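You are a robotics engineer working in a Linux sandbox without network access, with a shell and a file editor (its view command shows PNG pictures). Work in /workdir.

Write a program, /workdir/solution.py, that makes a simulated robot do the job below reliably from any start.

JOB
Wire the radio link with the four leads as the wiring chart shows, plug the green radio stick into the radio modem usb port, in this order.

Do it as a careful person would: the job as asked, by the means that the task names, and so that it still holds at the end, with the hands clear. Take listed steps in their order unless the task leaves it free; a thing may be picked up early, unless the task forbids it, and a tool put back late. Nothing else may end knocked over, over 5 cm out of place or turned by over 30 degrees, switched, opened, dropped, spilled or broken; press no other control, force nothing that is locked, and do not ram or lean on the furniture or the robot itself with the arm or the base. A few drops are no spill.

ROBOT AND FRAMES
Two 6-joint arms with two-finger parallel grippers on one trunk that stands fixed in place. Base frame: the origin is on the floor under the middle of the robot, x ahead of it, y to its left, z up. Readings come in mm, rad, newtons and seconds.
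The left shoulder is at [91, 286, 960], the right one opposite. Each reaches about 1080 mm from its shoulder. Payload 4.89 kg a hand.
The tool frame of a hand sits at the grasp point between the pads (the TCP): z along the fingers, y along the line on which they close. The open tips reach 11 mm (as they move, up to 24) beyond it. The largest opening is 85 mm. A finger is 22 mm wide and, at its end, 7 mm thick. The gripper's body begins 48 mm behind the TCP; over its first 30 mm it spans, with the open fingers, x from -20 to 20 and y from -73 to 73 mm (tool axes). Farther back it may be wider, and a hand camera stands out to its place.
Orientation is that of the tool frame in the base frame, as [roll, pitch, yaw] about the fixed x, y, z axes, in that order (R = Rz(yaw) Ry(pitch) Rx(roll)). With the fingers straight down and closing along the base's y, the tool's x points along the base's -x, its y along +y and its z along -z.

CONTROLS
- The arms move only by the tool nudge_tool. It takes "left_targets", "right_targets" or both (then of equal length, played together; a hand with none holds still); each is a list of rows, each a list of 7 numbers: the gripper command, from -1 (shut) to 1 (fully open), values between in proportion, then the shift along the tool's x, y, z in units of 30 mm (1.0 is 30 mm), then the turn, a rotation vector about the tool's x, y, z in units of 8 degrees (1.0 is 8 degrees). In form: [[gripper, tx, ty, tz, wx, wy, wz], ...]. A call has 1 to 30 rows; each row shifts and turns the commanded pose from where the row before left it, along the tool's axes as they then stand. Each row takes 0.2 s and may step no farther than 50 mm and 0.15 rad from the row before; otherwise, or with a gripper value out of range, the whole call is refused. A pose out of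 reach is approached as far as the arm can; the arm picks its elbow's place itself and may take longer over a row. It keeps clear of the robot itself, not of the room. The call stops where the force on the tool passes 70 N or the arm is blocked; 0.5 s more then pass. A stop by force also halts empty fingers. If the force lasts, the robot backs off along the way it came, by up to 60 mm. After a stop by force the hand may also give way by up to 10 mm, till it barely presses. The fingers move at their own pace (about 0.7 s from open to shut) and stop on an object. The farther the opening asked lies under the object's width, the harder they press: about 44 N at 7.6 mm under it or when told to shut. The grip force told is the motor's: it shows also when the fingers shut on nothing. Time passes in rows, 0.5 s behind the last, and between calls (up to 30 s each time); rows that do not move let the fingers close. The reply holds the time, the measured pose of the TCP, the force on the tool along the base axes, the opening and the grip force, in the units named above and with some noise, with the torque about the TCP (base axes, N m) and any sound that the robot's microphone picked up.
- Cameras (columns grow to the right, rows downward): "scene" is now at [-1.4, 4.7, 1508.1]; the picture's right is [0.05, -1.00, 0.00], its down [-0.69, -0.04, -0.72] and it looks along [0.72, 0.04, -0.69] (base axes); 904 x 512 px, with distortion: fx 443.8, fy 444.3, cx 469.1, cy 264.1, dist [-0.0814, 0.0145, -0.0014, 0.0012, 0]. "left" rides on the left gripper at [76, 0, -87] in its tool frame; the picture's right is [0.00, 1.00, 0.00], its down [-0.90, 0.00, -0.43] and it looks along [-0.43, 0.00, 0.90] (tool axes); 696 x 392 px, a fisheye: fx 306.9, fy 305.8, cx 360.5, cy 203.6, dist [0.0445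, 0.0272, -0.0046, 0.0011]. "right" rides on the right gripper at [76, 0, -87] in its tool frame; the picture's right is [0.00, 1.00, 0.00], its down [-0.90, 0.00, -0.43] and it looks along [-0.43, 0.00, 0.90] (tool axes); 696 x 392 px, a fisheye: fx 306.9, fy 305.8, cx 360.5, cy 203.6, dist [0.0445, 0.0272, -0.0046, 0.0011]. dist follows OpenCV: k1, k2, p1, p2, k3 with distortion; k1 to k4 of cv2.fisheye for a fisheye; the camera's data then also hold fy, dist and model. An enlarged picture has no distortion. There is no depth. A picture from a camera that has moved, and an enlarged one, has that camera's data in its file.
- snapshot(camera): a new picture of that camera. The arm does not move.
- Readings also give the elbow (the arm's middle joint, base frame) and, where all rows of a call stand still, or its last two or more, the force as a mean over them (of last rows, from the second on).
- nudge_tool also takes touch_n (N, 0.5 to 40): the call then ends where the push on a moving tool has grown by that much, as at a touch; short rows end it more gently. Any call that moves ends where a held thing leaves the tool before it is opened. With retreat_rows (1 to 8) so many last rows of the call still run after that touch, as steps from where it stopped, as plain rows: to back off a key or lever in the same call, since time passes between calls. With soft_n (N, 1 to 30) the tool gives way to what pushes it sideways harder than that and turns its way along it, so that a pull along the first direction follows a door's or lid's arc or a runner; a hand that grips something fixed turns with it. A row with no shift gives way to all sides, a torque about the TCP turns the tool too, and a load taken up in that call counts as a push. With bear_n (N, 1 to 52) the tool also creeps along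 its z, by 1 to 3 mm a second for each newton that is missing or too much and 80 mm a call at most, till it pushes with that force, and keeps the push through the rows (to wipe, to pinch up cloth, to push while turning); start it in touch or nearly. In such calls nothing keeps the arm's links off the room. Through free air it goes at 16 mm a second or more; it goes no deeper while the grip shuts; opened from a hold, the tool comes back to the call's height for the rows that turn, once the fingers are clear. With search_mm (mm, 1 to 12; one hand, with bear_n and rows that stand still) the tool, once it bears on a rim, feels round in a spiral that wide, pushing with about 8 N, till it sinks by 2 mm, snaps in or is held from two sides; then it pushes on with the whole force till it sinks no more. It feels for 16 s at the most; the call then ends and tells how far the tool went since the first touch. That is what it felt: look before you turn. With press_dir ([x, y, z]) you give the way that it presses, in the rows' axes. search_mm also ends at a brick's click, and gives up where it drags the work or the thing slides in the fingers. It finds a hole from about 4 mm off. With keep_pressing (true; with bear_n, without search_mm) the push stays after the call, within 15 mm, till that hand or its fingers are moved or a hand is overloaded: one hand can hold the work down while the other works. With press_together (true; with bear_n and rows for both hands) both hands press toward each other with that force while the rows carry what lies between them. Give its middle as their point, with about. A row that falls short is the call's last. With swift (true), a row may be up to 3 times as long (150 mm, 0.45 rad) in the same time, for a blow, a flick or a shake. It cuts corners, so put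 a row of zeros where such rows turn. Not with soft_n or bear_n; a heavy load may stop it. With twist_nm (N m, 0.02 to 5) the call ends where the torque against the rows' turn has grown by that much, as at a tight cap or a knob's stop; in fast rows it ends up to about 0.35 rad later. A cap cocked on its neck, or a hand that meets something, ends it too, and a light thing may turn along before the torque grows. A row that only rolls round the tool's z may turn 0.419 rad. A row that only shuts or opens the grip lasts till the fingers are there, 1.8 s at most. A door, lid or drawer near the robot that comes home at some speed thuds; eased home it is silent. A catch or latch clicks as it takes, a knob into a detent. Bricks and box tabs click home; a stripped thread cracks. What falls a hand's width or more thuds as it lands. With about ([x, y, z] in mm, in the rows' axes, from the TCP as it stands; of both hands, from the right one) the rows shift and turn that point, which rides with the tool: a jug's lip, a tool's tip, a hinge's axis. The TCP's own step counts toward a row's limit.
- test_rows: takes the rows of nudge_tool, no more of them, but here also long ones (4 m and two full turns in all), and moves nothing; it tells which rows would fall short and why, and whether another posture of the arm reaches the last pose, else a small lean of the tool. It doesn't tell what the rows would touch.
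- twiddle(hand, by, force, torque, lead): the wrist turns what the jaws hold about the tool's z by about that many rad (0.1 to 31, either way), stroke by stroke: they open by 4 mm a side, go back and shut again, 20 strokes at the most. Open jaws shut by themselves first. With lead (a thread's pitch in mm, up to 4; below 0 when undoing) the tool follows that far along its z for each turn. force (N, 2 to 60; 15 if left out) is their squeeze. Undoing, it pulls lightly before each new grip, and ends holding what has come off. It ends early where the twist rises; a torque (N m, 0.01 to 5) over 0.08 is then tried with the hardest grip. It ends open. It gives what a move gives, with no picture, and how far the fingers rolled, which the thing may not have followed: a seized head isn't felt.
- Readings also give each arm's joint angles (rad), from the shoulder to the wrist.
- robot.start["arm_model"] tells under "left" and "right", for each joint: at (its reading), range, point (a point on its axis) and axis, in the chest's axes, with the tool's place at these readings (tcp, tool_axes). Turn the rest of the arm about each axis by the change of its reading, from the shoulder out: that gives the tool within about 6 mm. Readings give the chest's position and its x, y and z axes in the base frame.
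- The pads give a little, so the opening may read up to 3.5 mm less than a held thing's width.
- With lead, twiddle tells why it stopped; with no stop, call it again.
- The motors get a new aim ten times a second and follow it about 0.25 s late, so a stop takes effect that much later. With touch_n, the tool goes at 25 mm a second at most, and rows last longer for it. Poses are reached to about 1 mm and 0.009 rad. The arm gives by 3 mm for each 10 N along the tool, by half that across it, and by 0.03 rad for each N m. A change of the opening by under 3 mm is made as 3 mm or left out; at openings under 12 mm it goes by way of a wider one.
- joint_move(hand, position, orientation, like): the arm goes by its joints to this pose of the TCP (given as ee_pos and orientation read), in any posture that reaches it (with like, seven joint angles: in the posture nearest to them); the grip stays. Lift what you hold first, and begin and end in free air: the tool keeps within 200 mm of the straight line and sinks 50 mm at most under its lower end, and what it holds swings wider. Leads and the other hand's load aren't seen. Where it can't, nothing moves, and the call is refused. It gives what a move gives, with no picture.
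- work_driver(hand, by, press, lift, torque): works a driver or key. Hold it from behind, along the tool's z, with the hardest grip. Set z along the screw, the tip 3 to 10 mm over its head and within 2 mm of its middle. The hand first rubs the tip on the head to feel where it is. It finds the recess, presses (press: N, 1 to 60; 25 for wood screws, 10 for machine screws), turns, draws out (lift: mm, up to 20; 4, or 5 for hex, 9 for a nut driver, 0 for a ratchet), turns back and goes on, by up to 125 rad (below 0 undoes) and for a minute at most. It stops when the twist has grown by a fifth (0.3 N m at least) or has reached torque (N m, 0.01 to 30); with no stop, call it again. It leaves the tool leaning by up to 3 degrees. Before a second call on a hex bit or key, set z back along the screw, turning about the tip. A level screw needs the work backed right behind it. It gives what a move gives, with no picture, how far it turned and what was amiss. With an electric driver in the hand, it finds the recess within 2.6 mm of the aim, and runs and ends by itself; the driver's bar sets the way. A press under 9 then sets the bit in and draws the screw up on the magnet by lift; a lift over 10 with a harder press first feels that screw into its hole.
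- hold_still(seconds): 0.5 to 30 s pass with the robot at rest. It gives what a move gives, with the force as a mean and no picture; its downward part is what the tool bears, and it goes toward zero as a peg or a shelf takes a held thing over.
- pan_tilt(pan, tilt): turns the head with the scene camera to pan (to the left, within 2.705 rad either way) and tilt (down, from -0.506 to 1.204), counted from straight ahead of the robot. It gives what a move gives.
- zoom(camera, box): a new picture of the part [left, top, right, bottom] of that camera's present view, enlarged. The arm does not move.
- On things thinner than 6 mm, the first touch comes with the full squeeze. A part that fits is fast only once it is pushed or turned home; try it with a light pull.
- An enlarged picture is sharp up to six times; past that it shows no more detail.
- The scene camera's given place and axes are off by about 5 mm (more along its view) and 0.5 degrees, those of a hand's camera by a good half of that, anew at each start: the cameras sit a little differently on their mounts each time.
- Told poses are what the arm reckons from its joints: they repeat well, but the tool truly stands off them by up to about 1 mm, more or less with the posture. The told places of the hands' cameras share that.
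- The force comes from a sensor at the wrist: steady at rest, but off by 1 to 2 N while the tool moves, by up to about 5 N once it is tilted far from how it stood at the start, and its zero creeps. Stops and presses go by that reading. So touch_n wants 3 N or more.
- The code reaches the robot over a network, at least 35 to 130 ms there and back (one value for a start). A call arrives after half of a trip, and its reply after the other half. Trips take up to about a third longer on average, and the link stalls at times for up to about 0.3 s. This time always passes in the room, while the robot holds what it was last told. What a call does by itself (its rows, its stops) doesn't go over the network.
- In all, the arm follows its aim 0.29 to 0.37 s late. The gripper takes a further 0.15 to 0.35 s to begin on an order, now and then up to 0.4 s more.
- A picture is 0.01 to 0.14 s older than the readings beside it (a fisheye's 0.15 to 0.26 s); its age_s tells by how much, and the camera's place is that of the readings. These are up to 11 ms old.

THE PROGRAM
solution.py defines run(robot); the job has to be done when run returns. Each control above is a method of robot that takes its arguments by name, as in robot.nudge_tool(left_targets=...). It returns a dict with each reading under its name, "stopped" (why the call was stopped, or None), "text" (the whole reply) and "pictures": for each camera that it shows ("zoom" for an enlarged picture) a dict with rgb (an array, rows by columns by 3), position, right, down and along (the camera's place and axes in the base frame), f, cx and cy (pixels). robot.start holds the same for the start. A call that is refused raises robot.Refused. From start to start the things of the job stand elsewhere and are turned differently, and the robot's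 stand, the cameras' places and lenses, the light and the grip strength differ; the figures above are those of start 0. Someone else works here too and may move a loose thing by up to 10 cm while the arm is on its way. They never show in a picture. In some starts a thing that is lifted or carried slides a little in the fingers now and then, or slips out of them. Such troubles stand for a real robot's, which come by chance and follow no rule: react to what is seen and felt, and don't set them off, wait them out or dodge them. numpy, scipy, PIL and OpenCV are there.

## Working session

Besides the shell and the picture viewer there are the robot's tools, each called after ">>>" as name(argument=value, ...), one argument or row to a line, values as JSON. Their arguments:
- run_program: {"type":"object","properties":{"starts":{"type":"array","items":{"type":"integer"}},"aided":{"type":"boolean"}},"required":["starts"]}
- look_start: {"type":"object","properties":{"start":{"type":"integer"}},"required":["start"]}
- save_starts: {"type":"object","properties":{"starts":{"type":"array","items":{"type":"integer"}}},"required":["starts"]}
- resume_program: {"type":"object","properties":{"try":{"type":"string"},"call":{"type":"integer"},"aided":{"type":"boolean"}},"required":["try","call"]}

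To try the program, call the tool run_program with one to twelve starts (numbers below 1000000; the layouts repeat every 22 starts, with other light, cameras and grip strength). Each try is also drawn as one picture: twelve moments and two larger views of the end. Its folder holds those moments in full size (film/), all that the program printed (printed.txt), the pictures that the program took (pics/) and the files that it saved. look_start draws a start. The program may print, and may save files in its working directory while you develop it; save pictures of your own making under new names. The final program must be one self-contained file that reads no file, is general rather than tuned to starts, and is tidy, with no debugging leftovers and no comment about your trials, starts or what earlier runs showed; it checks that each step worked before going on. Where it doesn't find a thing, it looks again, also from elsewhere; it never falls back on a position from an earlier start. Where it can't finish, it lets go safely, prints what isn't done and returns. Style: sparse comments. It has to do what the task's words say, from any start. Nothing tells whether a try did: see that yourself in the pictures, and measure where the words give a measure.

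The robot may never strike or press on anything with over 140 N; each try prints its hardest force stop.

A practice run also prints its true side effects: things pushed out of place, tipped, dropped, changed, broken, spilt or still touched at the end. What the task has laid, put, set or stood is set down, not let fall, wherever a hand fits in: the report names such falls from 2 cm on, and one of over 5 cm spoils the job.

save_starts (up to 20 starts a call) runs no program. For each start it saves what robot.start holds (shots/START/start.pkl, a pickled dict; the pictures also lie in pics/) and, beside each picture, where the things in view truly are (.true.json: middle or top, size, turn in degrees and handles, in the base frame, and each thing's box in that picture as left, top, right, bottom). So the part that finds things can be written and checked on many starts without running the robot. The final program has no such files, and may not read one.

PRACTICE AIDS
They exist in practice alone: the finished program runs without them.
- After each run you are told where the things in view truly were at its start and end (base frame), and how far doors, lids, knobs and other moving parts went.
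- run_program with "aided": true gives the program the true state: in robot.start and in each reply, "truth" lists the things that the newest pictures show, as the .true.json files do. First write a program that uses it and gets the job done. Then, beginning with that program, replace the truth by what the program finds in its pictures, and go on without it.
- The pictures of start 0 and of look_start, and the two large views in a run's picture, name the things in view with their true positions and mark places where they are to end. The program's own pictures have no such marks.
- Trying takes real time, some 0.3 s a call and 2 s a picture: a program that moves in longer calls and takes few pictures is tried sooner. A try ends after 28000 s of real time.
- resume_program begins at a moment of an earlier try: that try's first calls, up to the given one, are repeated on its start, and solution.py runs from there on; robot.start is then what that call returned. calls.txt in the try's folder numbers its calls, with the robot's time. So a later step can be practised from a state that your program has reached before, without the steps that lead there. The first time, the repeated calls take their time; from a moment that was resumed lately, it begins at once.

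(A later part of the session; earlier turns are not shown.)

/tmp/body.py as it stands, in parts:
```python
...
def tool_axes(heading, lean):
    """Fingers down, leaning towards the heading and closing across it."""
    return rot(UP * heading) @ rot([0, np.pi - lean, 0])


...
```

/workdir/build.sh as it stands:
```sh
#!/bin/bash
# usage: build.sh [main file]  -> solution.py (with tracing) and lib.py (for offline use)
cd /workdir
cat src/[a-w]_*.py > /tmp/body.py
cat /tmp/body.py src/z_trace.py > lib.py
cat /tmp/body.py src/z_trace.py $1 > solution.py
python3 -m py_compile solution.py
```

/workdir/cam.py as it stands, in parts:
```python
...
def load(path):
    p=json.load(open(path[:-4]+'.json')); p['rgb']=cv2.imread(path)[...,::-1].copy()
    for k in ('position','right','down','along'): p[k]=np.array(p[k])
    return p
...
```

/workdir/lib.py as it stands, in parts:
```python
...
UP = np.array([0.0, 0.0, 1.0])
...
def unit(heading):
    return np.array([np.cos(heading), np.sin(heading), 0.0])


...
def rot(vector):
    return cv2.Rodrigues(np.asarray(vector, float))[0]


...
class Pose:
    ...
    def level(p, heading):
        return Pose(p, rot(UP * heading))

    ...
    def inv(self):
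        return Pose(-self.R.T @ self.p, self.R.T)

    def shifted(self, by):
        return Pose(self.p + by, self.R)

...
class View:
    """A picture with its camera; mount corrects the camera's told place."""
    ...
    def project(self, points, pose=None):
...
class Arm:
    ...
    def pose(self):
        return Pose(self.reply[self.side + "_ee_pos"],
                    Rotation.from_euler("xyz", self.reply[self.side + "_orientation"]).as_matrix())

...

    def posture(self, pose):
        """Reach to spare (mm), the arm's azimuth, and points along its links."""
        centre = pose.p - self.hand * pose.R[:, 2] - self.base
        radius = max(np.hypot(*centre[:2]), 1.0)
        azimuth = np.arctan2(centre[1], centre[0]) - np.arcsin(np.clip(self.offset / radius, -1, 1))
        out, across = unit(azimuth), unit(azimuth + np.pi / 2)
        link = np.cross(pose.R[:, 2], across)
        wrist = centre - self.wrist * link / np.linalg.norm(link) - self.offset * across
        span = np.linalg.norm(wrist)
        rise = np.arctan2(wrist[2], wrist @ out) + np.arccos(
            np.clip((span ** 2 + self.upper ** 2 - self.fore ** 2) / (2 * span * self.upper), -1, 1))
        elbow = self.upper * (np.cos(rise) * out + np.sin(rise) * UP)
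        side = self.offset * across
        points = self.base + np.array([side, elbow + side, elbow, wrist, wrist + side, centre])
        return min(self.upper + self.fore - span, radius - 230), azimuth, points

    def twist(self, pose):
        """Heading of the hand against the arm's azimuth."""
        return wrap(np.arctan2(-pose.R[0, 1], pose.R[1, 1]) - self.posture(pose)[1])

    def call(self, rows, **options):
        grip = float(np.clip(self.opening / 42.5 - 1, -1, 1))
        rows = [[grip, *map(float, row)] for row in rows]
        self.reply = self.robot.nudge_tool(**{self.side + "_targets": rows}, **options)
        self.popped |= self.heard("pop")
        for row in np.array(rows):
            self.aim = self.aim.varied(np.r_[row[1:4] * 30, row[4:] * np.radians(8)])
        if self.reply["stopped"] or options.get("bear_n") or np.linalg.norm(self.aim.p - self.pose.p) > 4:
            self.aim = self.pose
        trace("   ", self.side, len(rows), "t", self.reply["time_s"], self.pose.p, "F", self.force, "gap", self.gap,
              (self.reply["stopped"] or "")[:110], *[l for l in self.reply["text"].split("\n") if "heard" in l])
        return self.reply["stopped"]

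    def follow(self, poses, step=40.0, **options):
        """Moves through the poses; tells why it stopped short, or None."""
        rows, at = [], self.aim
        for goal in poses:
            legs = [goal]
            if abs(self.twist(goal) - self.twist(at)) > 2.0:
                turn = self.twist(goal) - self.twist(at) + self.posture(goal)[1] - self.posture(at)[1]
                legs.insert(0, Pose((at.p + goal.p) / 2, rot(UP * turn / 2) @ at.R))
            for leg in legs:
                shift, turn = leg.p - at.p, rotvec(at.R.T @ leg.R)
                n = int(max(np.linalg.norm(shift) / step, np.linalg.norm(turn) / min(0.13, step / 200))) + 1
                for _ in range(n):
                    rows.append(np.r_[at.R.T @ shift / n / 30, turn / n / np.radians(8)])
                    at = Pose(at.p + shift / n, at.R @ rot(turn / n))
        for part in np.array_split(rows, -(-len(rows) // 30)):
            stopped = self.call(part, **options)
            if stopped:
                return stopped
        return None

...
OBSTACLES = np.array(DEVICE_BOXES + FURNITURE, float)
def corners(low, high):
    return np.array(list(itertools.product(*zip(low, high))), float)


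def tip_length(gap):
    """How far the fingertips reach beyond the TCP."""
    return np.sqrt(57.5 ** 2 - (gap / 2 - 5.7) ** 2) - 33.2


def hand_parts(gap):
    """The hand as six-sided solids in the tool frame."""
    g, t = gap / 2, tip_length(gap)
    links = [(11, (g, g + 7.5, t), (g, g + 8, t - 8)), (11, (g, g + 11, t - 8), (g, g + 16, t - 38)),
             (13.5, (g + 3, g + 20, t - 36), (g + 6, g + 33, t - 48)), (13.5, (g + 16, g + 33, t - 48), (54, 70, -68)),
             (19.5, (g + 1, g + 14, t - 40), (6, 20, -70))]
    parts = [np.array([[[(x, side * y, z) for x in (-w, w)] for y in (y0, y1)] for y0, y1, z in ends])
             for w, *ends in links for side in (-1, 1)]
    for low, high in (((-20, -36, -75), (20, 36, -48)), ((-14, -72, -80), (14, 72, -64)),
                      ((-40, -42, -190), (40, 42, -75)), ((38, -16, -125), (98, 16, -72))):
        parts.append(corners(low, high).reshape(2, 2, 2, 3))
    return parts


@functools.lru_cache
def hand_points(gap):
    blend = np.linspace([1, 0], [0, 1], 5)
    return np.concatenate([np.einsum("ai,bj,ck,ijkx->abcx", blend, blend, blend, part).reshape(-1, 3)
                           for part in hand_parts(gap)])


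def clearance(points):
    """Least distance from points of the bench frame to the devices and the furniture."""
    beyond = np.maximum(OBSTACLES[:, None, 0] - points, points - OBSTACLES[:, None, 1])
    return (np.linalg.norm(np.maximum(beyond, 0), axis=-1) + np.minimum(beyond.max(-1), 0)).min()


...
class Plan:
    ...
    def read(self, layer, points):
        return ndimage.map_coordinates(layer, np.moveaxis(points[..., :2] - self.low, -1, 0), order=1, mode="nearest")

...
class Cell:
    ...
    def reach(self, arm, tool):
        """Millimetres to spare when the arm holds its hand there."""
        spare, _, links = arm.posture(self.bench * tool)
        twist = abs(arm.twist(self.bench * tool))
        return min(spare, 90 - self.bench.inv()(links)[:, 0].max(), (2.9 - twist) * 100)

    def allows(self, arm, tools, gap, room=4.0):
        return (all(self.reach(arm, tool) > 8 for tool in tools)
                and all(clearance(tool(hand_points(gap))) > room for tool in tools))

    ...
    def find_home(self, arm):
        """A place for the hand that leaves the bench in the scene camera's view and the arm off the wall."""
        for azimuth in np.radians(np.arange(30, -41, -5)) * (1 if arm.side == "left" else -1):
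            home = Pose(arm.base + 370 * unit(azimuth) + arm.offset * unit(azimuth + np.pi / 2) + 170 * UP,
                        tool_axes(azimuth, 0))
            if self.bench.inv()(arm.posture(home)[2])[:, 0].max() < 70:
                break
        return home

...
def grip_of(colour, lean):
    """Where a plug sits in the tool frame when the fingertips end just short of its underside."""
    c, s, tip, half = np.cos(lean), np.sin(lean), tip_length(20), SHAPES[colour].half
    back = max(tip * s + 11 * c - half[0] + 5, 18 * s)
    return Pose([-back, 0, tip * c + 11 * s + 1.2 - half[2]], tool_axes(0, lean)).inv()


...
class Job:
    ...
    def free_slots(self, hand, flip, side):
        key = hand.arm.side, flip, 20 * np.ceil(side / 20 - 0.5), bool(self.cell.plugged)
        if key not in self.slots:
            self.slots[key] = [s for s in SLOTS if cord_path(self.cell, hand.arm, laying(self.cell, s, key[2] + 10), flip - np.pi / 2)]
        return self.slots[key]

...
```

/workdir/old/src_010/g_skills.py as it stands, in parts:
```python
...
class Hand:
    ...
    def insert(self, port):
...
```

>>> run_program(
  starts=[18,20],
)

```text
start 18: the program ran to its end; ended at 30 s after 225 calls; force stops 0; side effects: none; picture: runs/015_start18/film.png
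truly, at the start (base frame, mm): blue network lead middle [797.0, 491.0, 743.0]; blue network plug middle [860.0, 391.0, 747.0], turned -174.0 degrees; blue network plug middle [757.0, 379.0, 747.0], turned -174.0 degrees; red trigger lead middle [595.0, 317.0, 745.0]; red trigger plug middle [706.0, 270.0, 747.0], turned -140.0 degrees; red trigger plug middle [625.0, 204.0, 747.0], turned -135.0 degrees; black power lead middle [526.0, 254.0, 743.0]; black power plug middle [644.0, 256.0, 747.0], turned -117.0 degrees; black power plug middle [597.0, 161.0, 747.0], turned -116.0 degrees; yellow network lead middle [394.0, 120.0, 743.0]; yellow network plug middle [461.0, 22.0, 747.0], turned -172.0 degrees; yellow network plug middle [358.0, 7.0, 747.0], turned -172.0 degrees
truly, at the end (base frame, mm): blue network lead middle [797.0, 491.0, 743.0]; blue network plug middle [860.0, 391.0, 747.0], turned -174.0 degrees; blue network plug middle [757.0, 379.0, 747.0], turned -174.0 degrees; red trigger lead middle [595.0, 317.0, 745.0]; red trigger plug middle [706.0, 270.0, 747.0], turned -140.0 degrees; red trigger plug middle [625.0, 204.0, 747.0], turned -135.0 degrees; black power lead middle [526.0, 254.0, 743.0]; black power plug middle [644.0, 256.0, 747.0], turned -117.0 degrees; black power plug middle [597.0, 161.0, 747.0], turned -116.0 degrees; yellow network lead middle [394.0, 120.0, 743.0]; yellow network plug middle [461.0, 22.0, 747.0], turned -172.0 degrees; yellow network plug middle [358.0, 7.0, 747.0], turned -172.0 degrees; green radio stick middle [1036.0, 343.0, 748.0], turned -152.0 degrees; radio modem usb port middle [798.0, 231.0, 780.0], turned -135.0 degrees; yellow cleaning cloth middle [1080.0, 629.0, 851.0], its own corners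 [[1271.0, 637.0, 851.0], [1080.0, 814.0, 851.0], [899.0, 624.0, 851.0], [1089.0, 447.0, 852.0]], 100% lying open; used battery box middle [1213.0, 456.0, 900.0], turned 135.0 degrees
truly, parts that move: top tool drawer unit drawer slides from 0 (shut) to 405 (open) mm: 0 at the start, 0 to 0 on the way, 0 at the end

start 20: the program ran to its end; ended at 40 s after 225 calls; force stops 0; side effects: none; picture: runs/015_start20/film.png
truly, at the start (base frame, mm): blue network lead middle [630.0, 480.0, 743.0]; blue network plug middle [748.0, 463.0, 747.0], turned -124.0 degrees; blue network plug middle [688.0, 377.0, 748.0], turned -124.0 degrees; red trigger lead middle [686.0, 393.0, 743.0]; red trigger plug middle [779.0, 320.0, 747.0], turned -154.0 degrees; red trigger plug middle [686.0, 274.0, 747.0], turned -154.0 degrees; black power lead middle [547.0, 236.0, 743.0]; black power plug middle [621.0, 146.0, 747.0], turned -167.0 degrees; black power plug middle [520.0, 122.0, 747.0], turned -167.0 degrees; yellow network lead middle [346.0, 92.0, 743.0]; yellow network plug middle [454.0, 45.0, 747.0], turned -139.0 degrees; yellow network plug middle [375.0, -23.0, 747.0], turned -139.0 degrees
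truly, at the end (base frame, mm): blue network lead middle [630.0, 480.0, 743.0]; blue network plug middle [748.0, 463.0, 747.0], turned -124.0 degrees; blue network plug middle [688.0, 377.0, 748.0], turned -124.0 degrees; red trigger lead middle [686.0, 393.0, 743.0]; red trigger plug middle [779.0, 320.0, 747.0], turned -154.0 degrees; red trigger plug middle [686.0, 274.0, 747.0], turned -154.0 degrees; black power lead middle [547.0, 236.0, 743.0]; black power plug middle [621.0, 146.0, 747.0], turned -167.0 degrees; black power plug middle [520.0, 122.0, 747.0], turned -167.0 degrees; yellow network lead middle [346.0, 92.0, 743.0]; yellow network plug middle [454.0, 45.0, 747.0], turned -139.0 degrees; yellow network plug middle [375.0, -23.0, 747.0], turned -139.0 degrees; green radio stick middle [1007.0, 314.0, 748.0], turned -147.0 degrees; radio modem usb port middle [798.0, 231.0, 780.0], turned -135.0 degrees; used battery box middle [1213.0, 456.0, 900.0], turned 135.0 degrees; yellow cleaning cloth middle [1080.0, 629.0, 851.0], its own corners [[1271.0, 637.0, 851.0], [1080.0, 814.0, 851.0], [899.0, 624.0, 851.0], [1089.0, 447.0, 852.0]], 100% lying open
truly, parts that move: top tool drawer unit drawer slides from 0 (shut) to 405 (open) mm: 0 at the start, 0 to 0 on the way, 0 at the end
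```

```bash
cd /workdir && cat > /tmp/r.py <<'EOF'
import pickle,glob,numpy as np,re,collections
rows=[]
for f in glob.glob('runs/015_*/rows.pkl'): rows+=pickle.load(open(f,'rb'))
kinds=collections.defaultdict(list)
for side,p,R,span,tw,text in rows:
    key=re.sub(r'-?\d+\.?\d*','#',text)[:230]
    kinds[key].append((round(span),side[0],round(tw,1)))
for k,v in kinds.items():
    print(len(v),k); print('   ',sorted(v)[:12],'...',sorted(v)[-8:])
c=np.cos(np.pi/4)
for x,y,yaw in ((1036,343,-152),(1007,314,-147),(1007,312,-143)):
    dx,dy=x-633.3,y-74.7
    h=np.radians(yaw+90+45)
    print(round(dx*c-dy*c+5.5*np.cos(h)), round(dx*c+dy*c+5.5*np.sin(h)), yaw+135)
EOF
python3 /tmp/r.py
```

```text
368 every row is in reach
    [(154, 'l', np.float64(-2.0)), (154, 'l', np.float64(1.1)), (156, 'l', np.float64(-2.4)), (158, 'l', np.float64(-2.7)), (159, 'l', np.float64(-1.8)), (164, 'l', np.float64(-2.2)), (165, 'l', np.float64(-2.5)), (165, 'l', np.float64(1.4)), (167, 'l', np.float64(-2.1)), (170, 'l', np.float64(-2.2)), (170, 'l', np.float64(1.2)), (172, 'l', np.float64(-1.8))] ... [(820, 'r', np.float64(-0.1)), (820, 'r', np.float64(-0.1)), (820, 'r', np.float64(0.0)), (821, 'r', np.float64(-0.2)), (821, 'r', np.float64(-0.2)), (821, 'r', np.float64(-0.2)), (821, 'r', np.float64(-0.2)), (821, 'r', np.float64(0.0))]
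16 left hand would fall short: row # (row #: the arm would meet the robot's body; short by # mm and # rad; no clear posture reaches the last pose from here; it does with the tool turned by [#, #, #] rad about the base axes)
    [(44, 'l', np.float64(0.8)), (117, 'l', np.float64(1.2)), (120, 'l', np.float64(1.3)), (120, 'l', np.float64(1.3)), (121, 'l', np.float64(1.2)), (126, 'l', np.float64(-2.2)), (129, 'l', np.float64(0.6)), (131, 'l', np.float64(-2.3)), (133, 'l', np.float64(0.5)), (135, 'l', np.float64(1.2)), (138, 'l', np.float64(1.1)), (140, 'l', np.float64(-2.6))] ... [(133, 'l', np.float64(0.5)), (135, 'l', np.float64(1.2)), (138, 'l', np.float64(1.1)), (140, 'l', np.float64(-2.6)), (150, 'l', np.float64(1.3)), (151, 'l', np.float64(-1.8)), (152, 'l', np.float64(-2.2)), (159, 'l', np.float64(-2.4))]
21 right hand would fall short: row # (row #: joint # at its end (# is at the shoulder); short by # mm and # rad; another posture of the arm reaches the last pose)
    [(770, 'r', np.float64(2.9)), (772, 'r', np.float64(2.8)), (772, 'r', np.float64(2.9)), (774, 'r', np.float64(2.8)), (774, 'r', np.float64(2.9)), (786, 'r', np.float64(2.9)), (789, 'r', np.float64(2.8)), (795, 'r', np.float64(2.9)), (795, 'r', np.float64(2.9)), (796, 'r', np.float64(2.9)), (800, 'r', np.float64(2.9)), (800, 'r', np.float64(2.9))] ... [(805, 'r', np.float64(2.9)), (806, 'r', np.float64(2.8)), (809, 'r', np.float64(2.9)), (810, 'r', np.float64(2.9)), (811, 'r', np.float64(2.9)), (814, 'r', np.float64(2.9)), (815, 'r', np.float64(2.9)), (818, 'r', np.float64(2.9))]
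4 right hand would fall short: row # (row #: the arm would meet the other arm; short by # mm and # rad; no clear posture reaches the last pose from here; it does with the tool turned by [#, #, #] rad about the base axes)
    [(818, 'r', np.float64(-0.2)), (820, 'r', np.float64(-0.2)), (821, 'r', np.float64(-0.2)), (827, 'r', np.float64(-0.2))] ... [(818, 'r', np.float64(-0.2)), (820, 'r', np.float64(-0.2)), (821, 'r', np.float64(-0.2)), (827, 'r', np.float64(-0.2))]
21 right hand would fall short: row # (row #: joint # at its end (# is at the shoulder); short by # mm and # rad; no clear posture reaches the last pose from here; it does with the tool turned by [#, #, #] rad about the base axes)
    [(821, 'r', np.float64(-0.3)), (821, 'r', np.float64(-0.1)), (821, 'r', np.float64(0.0)), (822, 'r', np.float64(-0.2)), (822, 'r', np.float64(0.0)), (823, 'r', np.float64(-0.1)), (823, 'r', np.float64(-0.1)), (824, 'r', np.float64(-0.3)), (824, 'r', np.float64(-0.2)), (824, 'r', np.float64(-0.2)), (825, 'r', np.float64(-0.1)), (826, 'r', np.float64(-0.2))] ... [(826, 'r', np.float64(-0.1)), (828, 'r', np.float64(-0.1)), (829, 'r', np.float64(-0.3)), (829, 'r', np.float64(-0.3)), (829, 'r', np.float64(-0.2)), (829, 'r', np.float64(-0.1)), (829, 'r', np.float64(-0.1)), (830, 'r', np.float64(-0.1))]
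5 left hand would fall short: row # (row #: the arm would meet the robot's body; short by # mm and # rad; another posture of the arm reaches the last pose)
    [(85, 'l', np.float64(-2.1)), (104, 'l', np.float64(0.7)), (104, 'l', np.float64(0.9)), (150, 'l', np.float64(-2.3)), (151, 'l', np.float64(-2.8))] ... [(85, 'l', np.float64(-2.1)), (104, 'l', np.float64(0.7)), (104, 'l', np.float64(0.9)), (150, 'l', np.float64(-2.3)), (151, 'l', np.float64(-2.8))]
1 right hand would fall short: row # (row #: joint # at its end (# is at the shoulder); short by # mm and # rad; no clear posture reaches the last pose from here)
    [(830, 'r', np.float64(2.9))] ... [(830, 'r', np.float64(2.9))]
100 473 -17
100 432 -12
102 431 -8
```

```bash
cd /workdir && python3 - <<'EOF'
import re
p='src/d_hand.py'; s=open(p).read()
old=s[s.index("def hand_parts"):s.index("@functools.lru_cache")]
new='''def hand_parts(gap):
    """The hand as six-sided solids in the tool frame."""
    g, t, wide, knuckle = gap / 2, tip_length(gap), 62.5 + 0.135 * gap, -63 - 0.27 * gap
    links = [(11, (g, g + 7.5, t), (g, g + 8, t - 8)), (11, (g, g + 11, t - 8), (g, g + 16, t - 38)),
             (13.5, (g + 3, g + 20, t - 36), (g + 6, g + 32, t - 48)),
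             (13.5, (g + 16, g + 32, t - 48), (wide - 16, wide, knuckle + 2)),
             (19.5, (g + 1, g + 14, t - 40), (6, 20, -70))]
    parts = [np.array([[[(x, side * y, z) for x in (-w, w)] for y in (y0, y1)] for y0, y1, z in ends])
             for w, *ends in links for side in (-1, 1)]
    for low, high in (((-20, -36, -75), (20, 36, -48)), ((-14, -wide, knuckle - 9), (14, wide, knuckle + 2)),
                      ((-40, -42, -190), (40, 42, -75)), ((38, -16, -125), (98, 16, -72))):
        parts.append(corners(low, high).reshape(2, 2, 2, 3))
    return parts


'''
s=s.replace(old,new); open(p,'w').write(s)
p='src/c_arm.py'; s=open(p).read()
old=s[s.index("    def posture"):s.index("    def call")]
new='''    def posture(self, pose):
        """Reach to spare (mm), the arm's azimuth, the roll of its last joint, and points along its links."""
        centre = pose.p - self.hand * pose.R[:, 2] - self.base
        radius = max(np.hypot(*centre[:2]), 1.0)
        azimuth = np.arctan2(centre[1], centre[0]) - np.arcsin(np.clip(self.offset / radius, -1, 1))
        out, across = unit(azimuth), unit(azimuth + np.pi / 2)
        link = np.cross(pose.R[:, 2], across)
        link /= np.linalg.norm(link)
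        roll = np.arctan2(-pose.R[:, 1] @ link, -pose.R[:, 0] @ link)
        side = self.offset * across
        wrist = centre - self.wrist * link - side
        span = np.linalg.norm(wrist)
        rise = np.arctan2(wrist[2], wrist @ out) + np.arccos(
            np.clip((span ** 2 + self.upper ** 2 - self.fore ** 2) / (2 * span * self.upper), -1, 1))
        elbow = self.upper * (np.cos(rise) * out + np.sin(rise) * UP)
        points = self.base + np.array([side, elbow + side, elbow, wrist, wrist - 0.2 * side, wrist + side, centre])
        spare = min(self.upper + self.fore - span, wrist @ out - 60, span - 168, (3.0 - abs(roll)) * 100)
        return spare, azimuth, roll, points

'''
s=s.replace(old,new)
s=s.replace('''            legs = [goal]
            if abs(self.twist(goal) - self.twist(at)) > 2.0:
                turn = self.twist(goal) - self.twist(at) + self.posture(goal)[1] - self.posture(at)[1]
                legs.insert(0, Pose((at.p + goal.p) / 2, rot(UP * turn / 2) @ at.R))
''','''            legs = [goal]
            swing, roll = np.subtract(self.posture(goal)[1:3], self.posture(at)[1:3])
            if abs(roll) > 2.0:
                legs.insert(0, Pose((at.p + goal.p) / 2, rot(UP * (swing + roll) / 2) @ at.R))
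''')
open(p,'w').write(s)
p='src/f_cell.py'; s=open(p).read()
old=s[s.index("        spare, _, links"):s.index("    def allows")]
new='''        spare, _, _, links = arm.posture(self.bench * tool)
        links = self.bench.inv()(links)
        return min(spare, 90 - links[:, 0].max(), clearance(links[3:]) - 45)

'''
s=s.replace(old,new).replace("arm.posture(home)[2]","arm.posture(home)[3]")
open(p,'w').write(s)
EOF
./build.sh; cat > t_stick.py <<'EOF'
import os,sys,time,pickle; os.environ['OFFLINE']='0'
import lib; from lib import *
B=pickle.load(open('benches.pkl','rb'))
class Fake:
    def __init__(s,k): s.start=pickle.load(open(f'shots/{k}/start.pkl','rb'))
STICKS={0:(108,488,22),1:(130,451,2),2:(17,461,-17),3:(-14,490,15),4:(28,486,19),5:(110,478,17),6:(-13,491,9),7:(-14,481,-6),8:(-31,479,-27),9:(102,431,-8),10:(138,409,-17),11:(43,464,-7),12:(-27,488,-6),13:(137,446,-12),14:(-22,426,-15),15:(48,436,-14),16:(22,448,-4),17:(-1,459,12),18:(100,473,-17),19:(15,479,13),20:(100,432,-12),21:(-9,438,17)}
def make(k):
    job=Job(Fake(k)); job.cell.bench=Pose.level(B[k][0],B[k][1]); return job
if __name__=='__main__':
  # roll check
  job=make(9); arm=job.cell.arms['left']; print(arm.posture(arm.pose)[:3], job.cell.robot.start['left_joint angles'], arm.upper+arm.fore)
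  import glob
  for f in glob.glob('runs/015_*/rows.pkl')[:1]:
    rows=pickle.load(open(f,'rb'))
    print('false ok',[(round(job.cell.arms[s].posture(Pose(p,R))[0]),t[40:75]) for s,p,R,_,_,t in rows if job.cell.arms[s].posture(Pose(p,R))[0]>8 and 'every' not in t])
  for hand in job.hands:
    for flip in (0,np.pi):
        s=job.free_slots(hand,flip,170); print(hand.arm.side,round(flip),s[0],s[-1],len(s))
  for k,(a,s,h) in STICKS.items():
    job=make(k); c=job.cell; arm=c.arms['left']; plug=Pose.level([a,s,8],np.radians(h)); out=[]
    for lean in (0,8,16,24,32,40):
        tool=plug*grip_of('green',np.radians(lean)).inv()
        tools=[tool,tool.shifted(UP*20),tool.shifted(UP*45)]
        out.append(f"{min(clearance(t(hand_points(28))) for t in tools):4.0f}/{min(c.reach(arm,t) for t in tools):<4.0f}")
    print(f"{k:2d}",(a,s,h),*out)
EOF
python3 t_stick.py
```

```text
(np.float64(247.6512126641627), np.float64(0.4289303019965013), np.float64(-0.42733771464654957)) [-0.429, 0.086, 0.0, 1.602, 1.688, 1.571, -0.428] 816.959872707019
false ok [(21, '2: joint 6 at its end (1 is at the '), (13, '2: joint 6 at its end (1 is at the '), (20, '2: joint 6 at its end (1 is at the '), (11, '2: joint 6 at its end (1 is at the '), (23, '2: joint 6 at its end (1 is at the '), (16, '2: joint 6 at its end (1 is at the '), (27, '2: joint 6 at its end (1 is at the '), (12, '2: joint 6 at its end (1 is at the ')]
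left 0 60 210 16
left 3 60 460 41Traceback (most recent call last):
  File "/workdir/t_stick.py", line 18, in <module>
    s=job.free_slots(hand,flip,170); print(hand.arm.side,round(flip),s[0],s[-1],len(s))
                                                                     ~^^^
IndexError: list index out of range
```

```bash
cd /workdir && sed -i 's/print(hand.arm.side,round(flip),s\[0\],s\[-1\],len(s))/print(hand.arm.side,round(flip),s[:1],s[-1:],len(s))/' t_stick.py && python3 t_stick.py
```

```text
(np.float64(247.6512126641627), np.float64(0.4289303019965013), np.float64(-0.42733771464654957)) [-0.429, 0.086, 0.0, 1.602, 1.688, 1.571, -0.428] 816.959872707019
false ok [(21, '2: joint 6 at its end (1 is at the '), (13, '2: joint 6 at its end (1 is at the '), (20, '2: joint 6 at its end (1 is at the '), (11, '2: joint 6 at its end (1 is at the '), (23, '2: joint 6 at its end (1 is at the '), (16, '2: joint 6 at its end (1 is at the '), (27, '2: joint 6 at its end (1 is at the '), (12, '2: joint 6 at its end (1 is at the ')]
left 0 [60] [210] 16
left 3 [60] [460] 41
right 0 [] [] 0
right 3 [-260] [70] 34
 0 (108, 488, 22)    7/-22    12/13     13/45      5/52     -2/24     -9/-8  
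 1 (130, 451, 2)   -1/-79    12/-50     3/-22    -1/3     -10/24    -17/40  
 2 (17, 461, -17)   -7/70     -4/96      2/79      8/56     12/29     16/-2  
 3 (-14, 490, 15)    4/78      8/95     11/76     14/51     17/23     20/-9  
 4 (28, 486, 19)    9/56     10/89      7/76      4/51      1/23      2/-9  
 5 (110, 478, 17)   17/-25    15/12      5/45     -3/51     -6/23    -10/-9  
 6 (-13, 491, 9)    3/76      5/96      7/76      9/51     11/23     13/-9  
 7 (-14, 481, -6)   11/86     12/96     11/77     10/54      8/26      7/-6  
 8 (-31, 479, -27)   18/95     11/99      6/83      0/62     -5/37     -9/7   
 9 (102, 431, -8)   -8/-41   -16/-16   -22/8     -25/31    -25/50    -26/64  
10 (138, 409, -17)   -6/-64     6/-29    -1/5      -8/35    -16/27    -18/-4  
11 (43, 464, -7)   -4/37     -3/74     -2/77     -1/53     -0/25      2/-6  
12 (-27, 488, -6)    7/86      5/96      4/78      3/54      1/27      0/-5  
13 (137, 446, -12)    3/-67    11/-32     1/1      -5/31    -11/27    -13/-4  
14 (-22, 426, -15)    6/110    12/97     14/78     14/55     14/28     14/-3  
15 (48, 436, -14)  -22/25    -21/61    -19/78    -18/55    -16/27    -15/-4  
16 (22, 448, -4)  -14/67    -14/96    -13/77     -9/53     -8/24     -4/-7  
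17 (-1, 459, 12)   -6/68     -6/95     -4/76     -0/51      2/23      7/-9  
18 (100, 473, -17)    3/-71     6/-52     9/-33    10/-16     7/-2      4/11  
19 (15, 479, 13)    6/60      4/95      3/76      2/51      4/23      7/-9  
20 (100, 432, -12)  -14/-27   -20/-4    -22/18    -23/38    -23/56    -23/65  
21 (-9, 438, 17)  -17/95    -12/96     -6/76     -1/52      1/26      3/-1  
```

```bash
cd /workdir && cat > t_stick2.py <<'EOF'
from t_stick import *
def tail_grip(yaw, lean, roll, gap=18, inset=0):
    axes = rot([-roll,0,0]) @ tool_axes(yaw, lean)
    ends = corners((-11,-gap/2-7.5,tip_length(gap)),(11,gap/2+7.5,tip_length(8))) @ axes.T
    inner = corners((-11,0,tip_length(8)),(11,0,tip_length(8))) @ axes.T
    z = 1.0 - ends[:,2].min()
    # pads' middle plane through the antenna's middle
    x = -24 - inset - inner[:,0].max()
    p = np.array([x,0,z]); n=axes[:,1]
    p[1] = -((p-[-36,0,8])@n)/n[1]
    tool=Pose(p,axes)
    ant=tool.inv()(np.c_[np.arange(-44,-22),np.zeros(22),np.full(22,8)])
    held=((abs(ant[:,0])<11)&(ant[:,2]<tip_length(8)-1.0)).sum()
    return tool,held
for k,(a,s,h) in STICKS.items():
    if k not in (1,9,10,11,13,15,16,17,18,20,21): continue
    job=make(k); c=job.cell; arm=c.arms['left']; plug=Pose.level([a,s,0],np.radians(h)); out=[]
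    for yaw,lean,roll in itertools.product((0,-15,15,-30,30),(0,8,16,24,32,40,48),(0,10,20,28,-10)):
        g,held=tail_grip(*np.radians([yaw,lean,roll]))
        if held<8: continue
        tool=plug*g
        tools=[tool,tool.shifted(UP*20)]
        r=min(c.reach(arm,t) for t in tools)
        if r>8:
            out.append((round(min(clearance(t(hand_points(18))) for t in tools)),round(r),yaw,lean,roll,int(held)))
    print(k,(a,s,h),sorted(out,reverse=True)[:2],'| yaw0',sorted([o for o in out if o[2]==0],reverse=True)[:2])
EOF
python3 t_stick2.py
```

```text
1 (130, 451, 2) [(2, 19, -15, 48, 10, 8), (-5, 30, -30, 48, -10, 9)] | yaw0 [(-15, 52, 0, 32, 0, 11), (-15, 32, 0, 24, 0, 14)]
9 (102, 431, -8) [(1, 10, -30, 40, 0, 13), (-2, 25, -15, 48, 10, 8)] | yaw0 [(-17, 55, 0, 48, 0, 11), (-18, 73, 0, 32, 0, 11)]
10 (138, 409, -17) [(-4, 14, 30, 16, 20, 10), (-8, 20, -30, 40, 0, 13)] | yaw0 [(-15, 28, 0, 16, 10, 10), (-20, 8, 0, 8, 0, 20)]
11 (43, 464, -7) [(25, 32, -15, 32, -10, 8), (21, 83, -30, 16, -10, 17)] | yaw0 [(20, 26, 0, 32, 0, 11), (15, 53, 0, 24, 0, 14)]
13 (137, 446, -12) [(12, 10, 30, 16, 20, 10), (11, 15, -15, 16, 10, 10)] | yaw0 [(7, 24, 0, 16, 10, 10), (-6, 55, 0, 24, 0, 14)]
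15 (48, 436, -14) [(12, 36, -15, 32, 0, 12), (10, 50, -30, 32, -10, 10)] | yaw0 [(7, 23, 0, 0, 20, 20), (4, 28, 0, 32, 0, 11)]
16 (22, 448, -4) [(22, 84, -30, 16, 0, 22), (22, 82, -15, 16, 10, 10)] | yaw0 [(21, 25, 0, 32, 0, 11), (20, 53, 0, 24, 0, 14)]
17 (-1, 459, 12) [(35, 81, -30, 16, 0, 22), (35, 64, -30, 24, -10, 12)] | yaw0 [(34, 23, 0, 32, 0, 11), (32, 51, 0, 24, 0, 14)]
18 (100, 473, -17) [(10, 49, 15, 40, 0, 11), (10, 42, 15, 32, 0, 12)] | yaw0 [(4, 23, 0, 16, -10, 10), (-2, 15, 0, 32, 0, 11)]
20 (100, 432, -12) [(4, 37, -30, 48, -10, 9), (-1, 38, -15, 48, 0, 11)] | yaw0 [(-15, 77, 0, 32, 0, 11), (-15, 67, 0, 40, 0, 10)]
21 (-9, 438, 17) [(33, 70, -30, 16, 10, 12), (33, 44, -30, 24, 10, 9)] | yaw0 [(28, 76, 0, 16, 0, 20), (28, 73, 0, 16, 10, 10)]
```

```bash
cd /workdir && ls runs/015_start20/pics runs/015_start18/pics runs/014_start15/pics | head -40; python3 - <<'EOF'
import json,glob
seen={}
for f in sorted(glob.glob('/workdir/shots/*/pics/*.true.json')):
    k=int(f.split('/')[3])
    for t in json.load(open(f)):
        if not any(w in t['name'] for w in ('plug','lead')):
            seen.setdefault(t['name'],(k,{a:b for a,b in t.items() if a not in('name','box','own_corners')}))
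for n,v in seen.items(): print(n,str(v)[:200])
EOF
```

```text
runs/014_start15/pics:
000_left.json
000_left.png
000_right.json
000_right.png
000_scene.json
000_scene.png
004_scene.json
004_scene.png
005_zoom.json
005_zoom.png
006_zoom.json
006_zoom.png
007_zoom.json
007_zoom.png
010_left.json
010_left.png
012_left.json
012_left.png
015_left.json
015_left.png
017_left.json
017_left.png
019_left.json
019_left.png
023_right.json
023_right.png
026_right.json
026_right.png
028_right.json
028_right.png
031_right.json
031_right.png
033_right.json
033_right.png
036_zoom.json
036_zoom.png
037_zoom.json
037_zoom.png
038_zoom.jsonTraceback (most recent call last):
  File "<stdin>", line 6, in <module>
  File "<stdin>", line 6, in <genexpr>
TypeError: string indices must be integers, not 'str'
```

```bash
cd /workdir && python3 - <<'EOF'
import json,glob
seen={}
for f in sorted(glob.glob('/workdir/shots/*/pics/*.true.json')):
    k=int(f.split('/')[3]); d=json.load(open(f))
    if k in (1,9,18,20,5,13,17): continue
    for t in (d if isinstance(d,list) else d.get('things',d)):
        if not any(w in t['name'] for w in ('plug','lead')):
            seen.setdefault(t['name'],(k,{a:b for a,b in t.items() if a not in('name','box','own_corners')}))
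for n,v in seen.items(): print(n,str(v)[:170])
EOF
ls runs/015_start20/pics | tail -3; ls runs/014_start15/pics | tail -12; cat cam.py | head -40; cat mont.py
```

```text
green radio stick (0, {'centre': [998.0, 486.0, 748.0], 'size': [20.0, 16.0, 79.0], 'yaw': -68.0, 'tilt': 90, 'foot_top_z': [740.0, 756.0]})
yellow cleaning cloth (0, {'centre': [819.0, 708.0, 851.0], 'corners': [[695.0, 576.0, 851.0], [954.0, 586.0, 852.0], [948.0, 849.0, 851.0], [688.0, 839.0, 851.0]], 'top_z': 853.0, 'lies_open'
228_zoom.png
231_left.json
231_left.png
417_zoom.json
417_zoom.png
418_zoom.json
418_zoom.png
421_zoom.json
421_zoom.png
425_zoom.json
425_zoom.png
426_zoom.json
426_zoom.png
427_zoom.json
427_zoom.png
import numpy as np, cv2, json, glob
def load(path):
    p=json.load(open(path[:-4]+'.json')); p['rgb']=cv2.imread(path)[...,::-1].copy()
    for k in ('position','right','down','along'): p[k]=np.array(p[k])
    return p
def pic(run,n):
    return load(glob.glob(f'runs/{run}*/pics/{n:03d}_*.png')[0])
def axes(p):
    u,_,v=np.linalg.svd(np.array([p['right'],p['down'],p['along']],float)); return u@v
def project(p,P):
    q=(np.asarray(P,float)-p['position'])@axes(p).T
    x,y,z=q[...,0],q[...,1],q[...,2]; m=p.get('model')
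    if m=='fisheye':
        r=np.hypot(x,y)+1e-9; t=np.arctan2(r,z); k=p['dist']; t2=t*t
        s=t*(1+t2*(k[0]+t2*(k[1]+t2*(k[2]+t2*k[3]))))/r; a,b=x*s,y*s
    else:
        z=np.maximum(z,1e-6); a,b=x/z,y/z
        if m:
            k1,k2,p1,p2,k3=p['dist']; r2=a*a+b*b; s=1+r2*(k1+r2*(k2+r2*k3))
            a,b=a*s+2*p1*a*b+p2*(r2+2*a*a),b*s+p1*(r2+2*b*b)+2*p2*a*b
    return np.stack([p['f']*a+p['cx'],p.get('fy',p['f'])*b+p['cy']],-1)
def ray(p,uv):
    uv=np.array(uv,float).reshape(-1,1,2); K=np.array([[p['f'],0,p['cx']],[0,p.get('fy',p['f']),p['cy']],[0,0,1]]); m=p.get('model')
    if m=='fisheye': n=cv2.fisheye.undistortPoints(uv,K,np.array(p['dist']))
    else: n=cv2.undistortPoints(uv,K,np.array(p['dist'],float) if m else None)
    n=n.reshape(-1,2); d=np.c_[n,np.ones(len(n))]@axes(p)
    return np.squeeze(d/np.linalg.norm(d,axis=1,keepdims=True))
def hit(p,uv,axis,val):
    d=ray(p,uv); return p['position']+d*((val-p['position'][axis])/d[...,axis])[...,None]
def ortho(p,o,u,v,w,h):
    g=np.asarray(o,float)+np.arange(w)[None,:,None]*np.asarray(u,float)+np.arange(h)[:,None,None]*np.asarray(v,float)
    m=project(p,g).astype(np.float32)
    return cv2.remap(p['rgb'],m[...,0],m[...,1],cv2.INTER_CUBIC)
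def tri(obs):
    A=np.zeros((3,3)); b=np.zeros(3)
    for p,uv in obs:
        d=ray(p,uv); M=np.eye(3)-np.outer(d,d); A+=M; b+=M@p['position']
    return np.linalg.solve(A,b)
import cv2,numpy as np,sys,glob
def mont(ims,cols,out,labels=None,w=None):
    w=w or ims[0].shape[1]; h=int(round(w*ims[0].shape[0]/ims[0].shape[1]))
    o=[]
    for i,im in enumerate(ims):
        s=min(w/im.shape[1],h/im.shape[0]); t=cv2.resize(im,None,fx=s,fy=s,interpolation=cv2.INTER_AREA if s<1 else cv2.INTER_CUBIC)[:h,:w]
        if t.ndim==2: t=cv2.cvtColor(t,cv2.COLOR_GRAY2BGR)
        c=np.zeros((h,w,3),np.uint8); c[:t.shape[0],:t.shape[1]]=t
        if labels: cv2.putText(c,str(labels[i]),(4,16),0,0.5,(255,0,255),1)
        o.append(c)
    while len(o)%cols: o.append(o[0]*0)
    cv2.imwrite(out,np.vstack([np.hstack(o[i:i+cols]) for i in range(0,len(o),cols)]))
if __name__=='__main__':
    run=glob.glob(f'runs/{sys.argv[1]}*')[0]; cols=int(sys.argv[2]); w=int(sys.argv[3])
    fs=[f for n in sys.argv[4:] for f in sorted(glob.glob(f'{run}/pics/{int(n):03d}_*.png'))]
    mont([cv2.imread(f) for f in fs],cols,'v/a.png',[f.split('/')[-1][:-4] for f in fs],w)
```

```bash
cd /workdir && cat > /tmp/w.py <<'EOF'
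import os,sys,pickle,glob; os.environ['OFFLINE']='0'; sys.path.insert(0,'/workdir')
from lib import *; import cam; from mont import mont
def wire(run,n,pk,scale=2):
    p,h,m,_=pickle.load(open(sorted(glob.glob(f'runs/{run}*/over*.pkl'))[pk],'rb')); bench=Pose.level(p,h)
    pic=cam.pic(run,n); f=glob.glob(f'runs/{run}*/pics/{n:03d}_*.png')[0]
    v=View(pic,m['left']); im=cv2.resize(v.rgb[...,::-1],None,fx=scale,fy=scale,interpolation=cv2.INTER_CUBIC)
    for lo,hi in list(OBSTACLES[:2])+[OBSTACLES[5],OBSTACLES[7]]:
        c=corners(lo,hi)
        for i,j in itertools.combinations(range(8),2):
            if (c[i]!=c[j]).sum()==1:
                pts=np.linspace(c[i],c[j],int(np.linalg.norm(c[i]-c[j])/4)+2)
                for u in (v.project(bench(pts))+0.5)*scale-0.5: cv2.circle(im,(int(round(u[0])),int(round(u[1]))),1,(0,0,255),-1)
    return im
if __name__=='__main__':
    cv2.imwrite('v/a.png',np.vstack([wire('014_start15',10,0)[:600],wire('014_start15',15,0)[:600]]))
EOF
python3 /tmp/w.py
```

```text
(no output)
```

View /workdir/v/a.png

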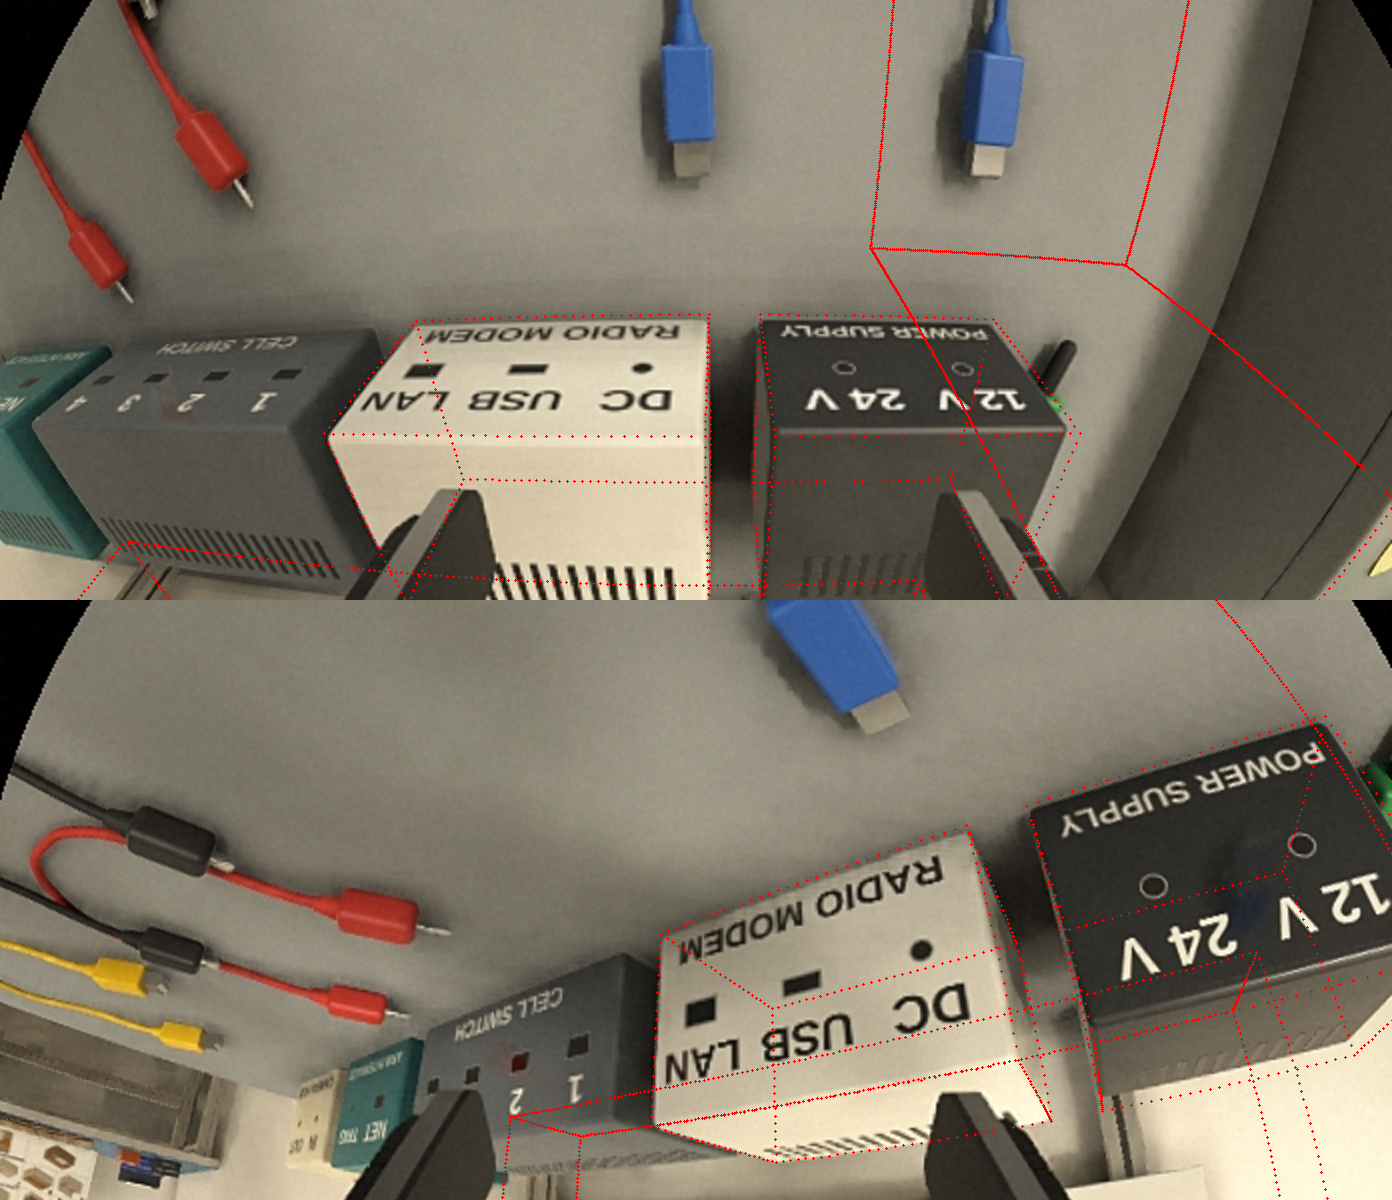

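```bash
cd /workdir && python3 - <<'EOF'
import sys; sys.path.insert(0,'/tmp')
from w import *
cv2.imwrite('v/a.png',wire('015_start20',231,0,2))
EOF
```

```text
(no output)
```

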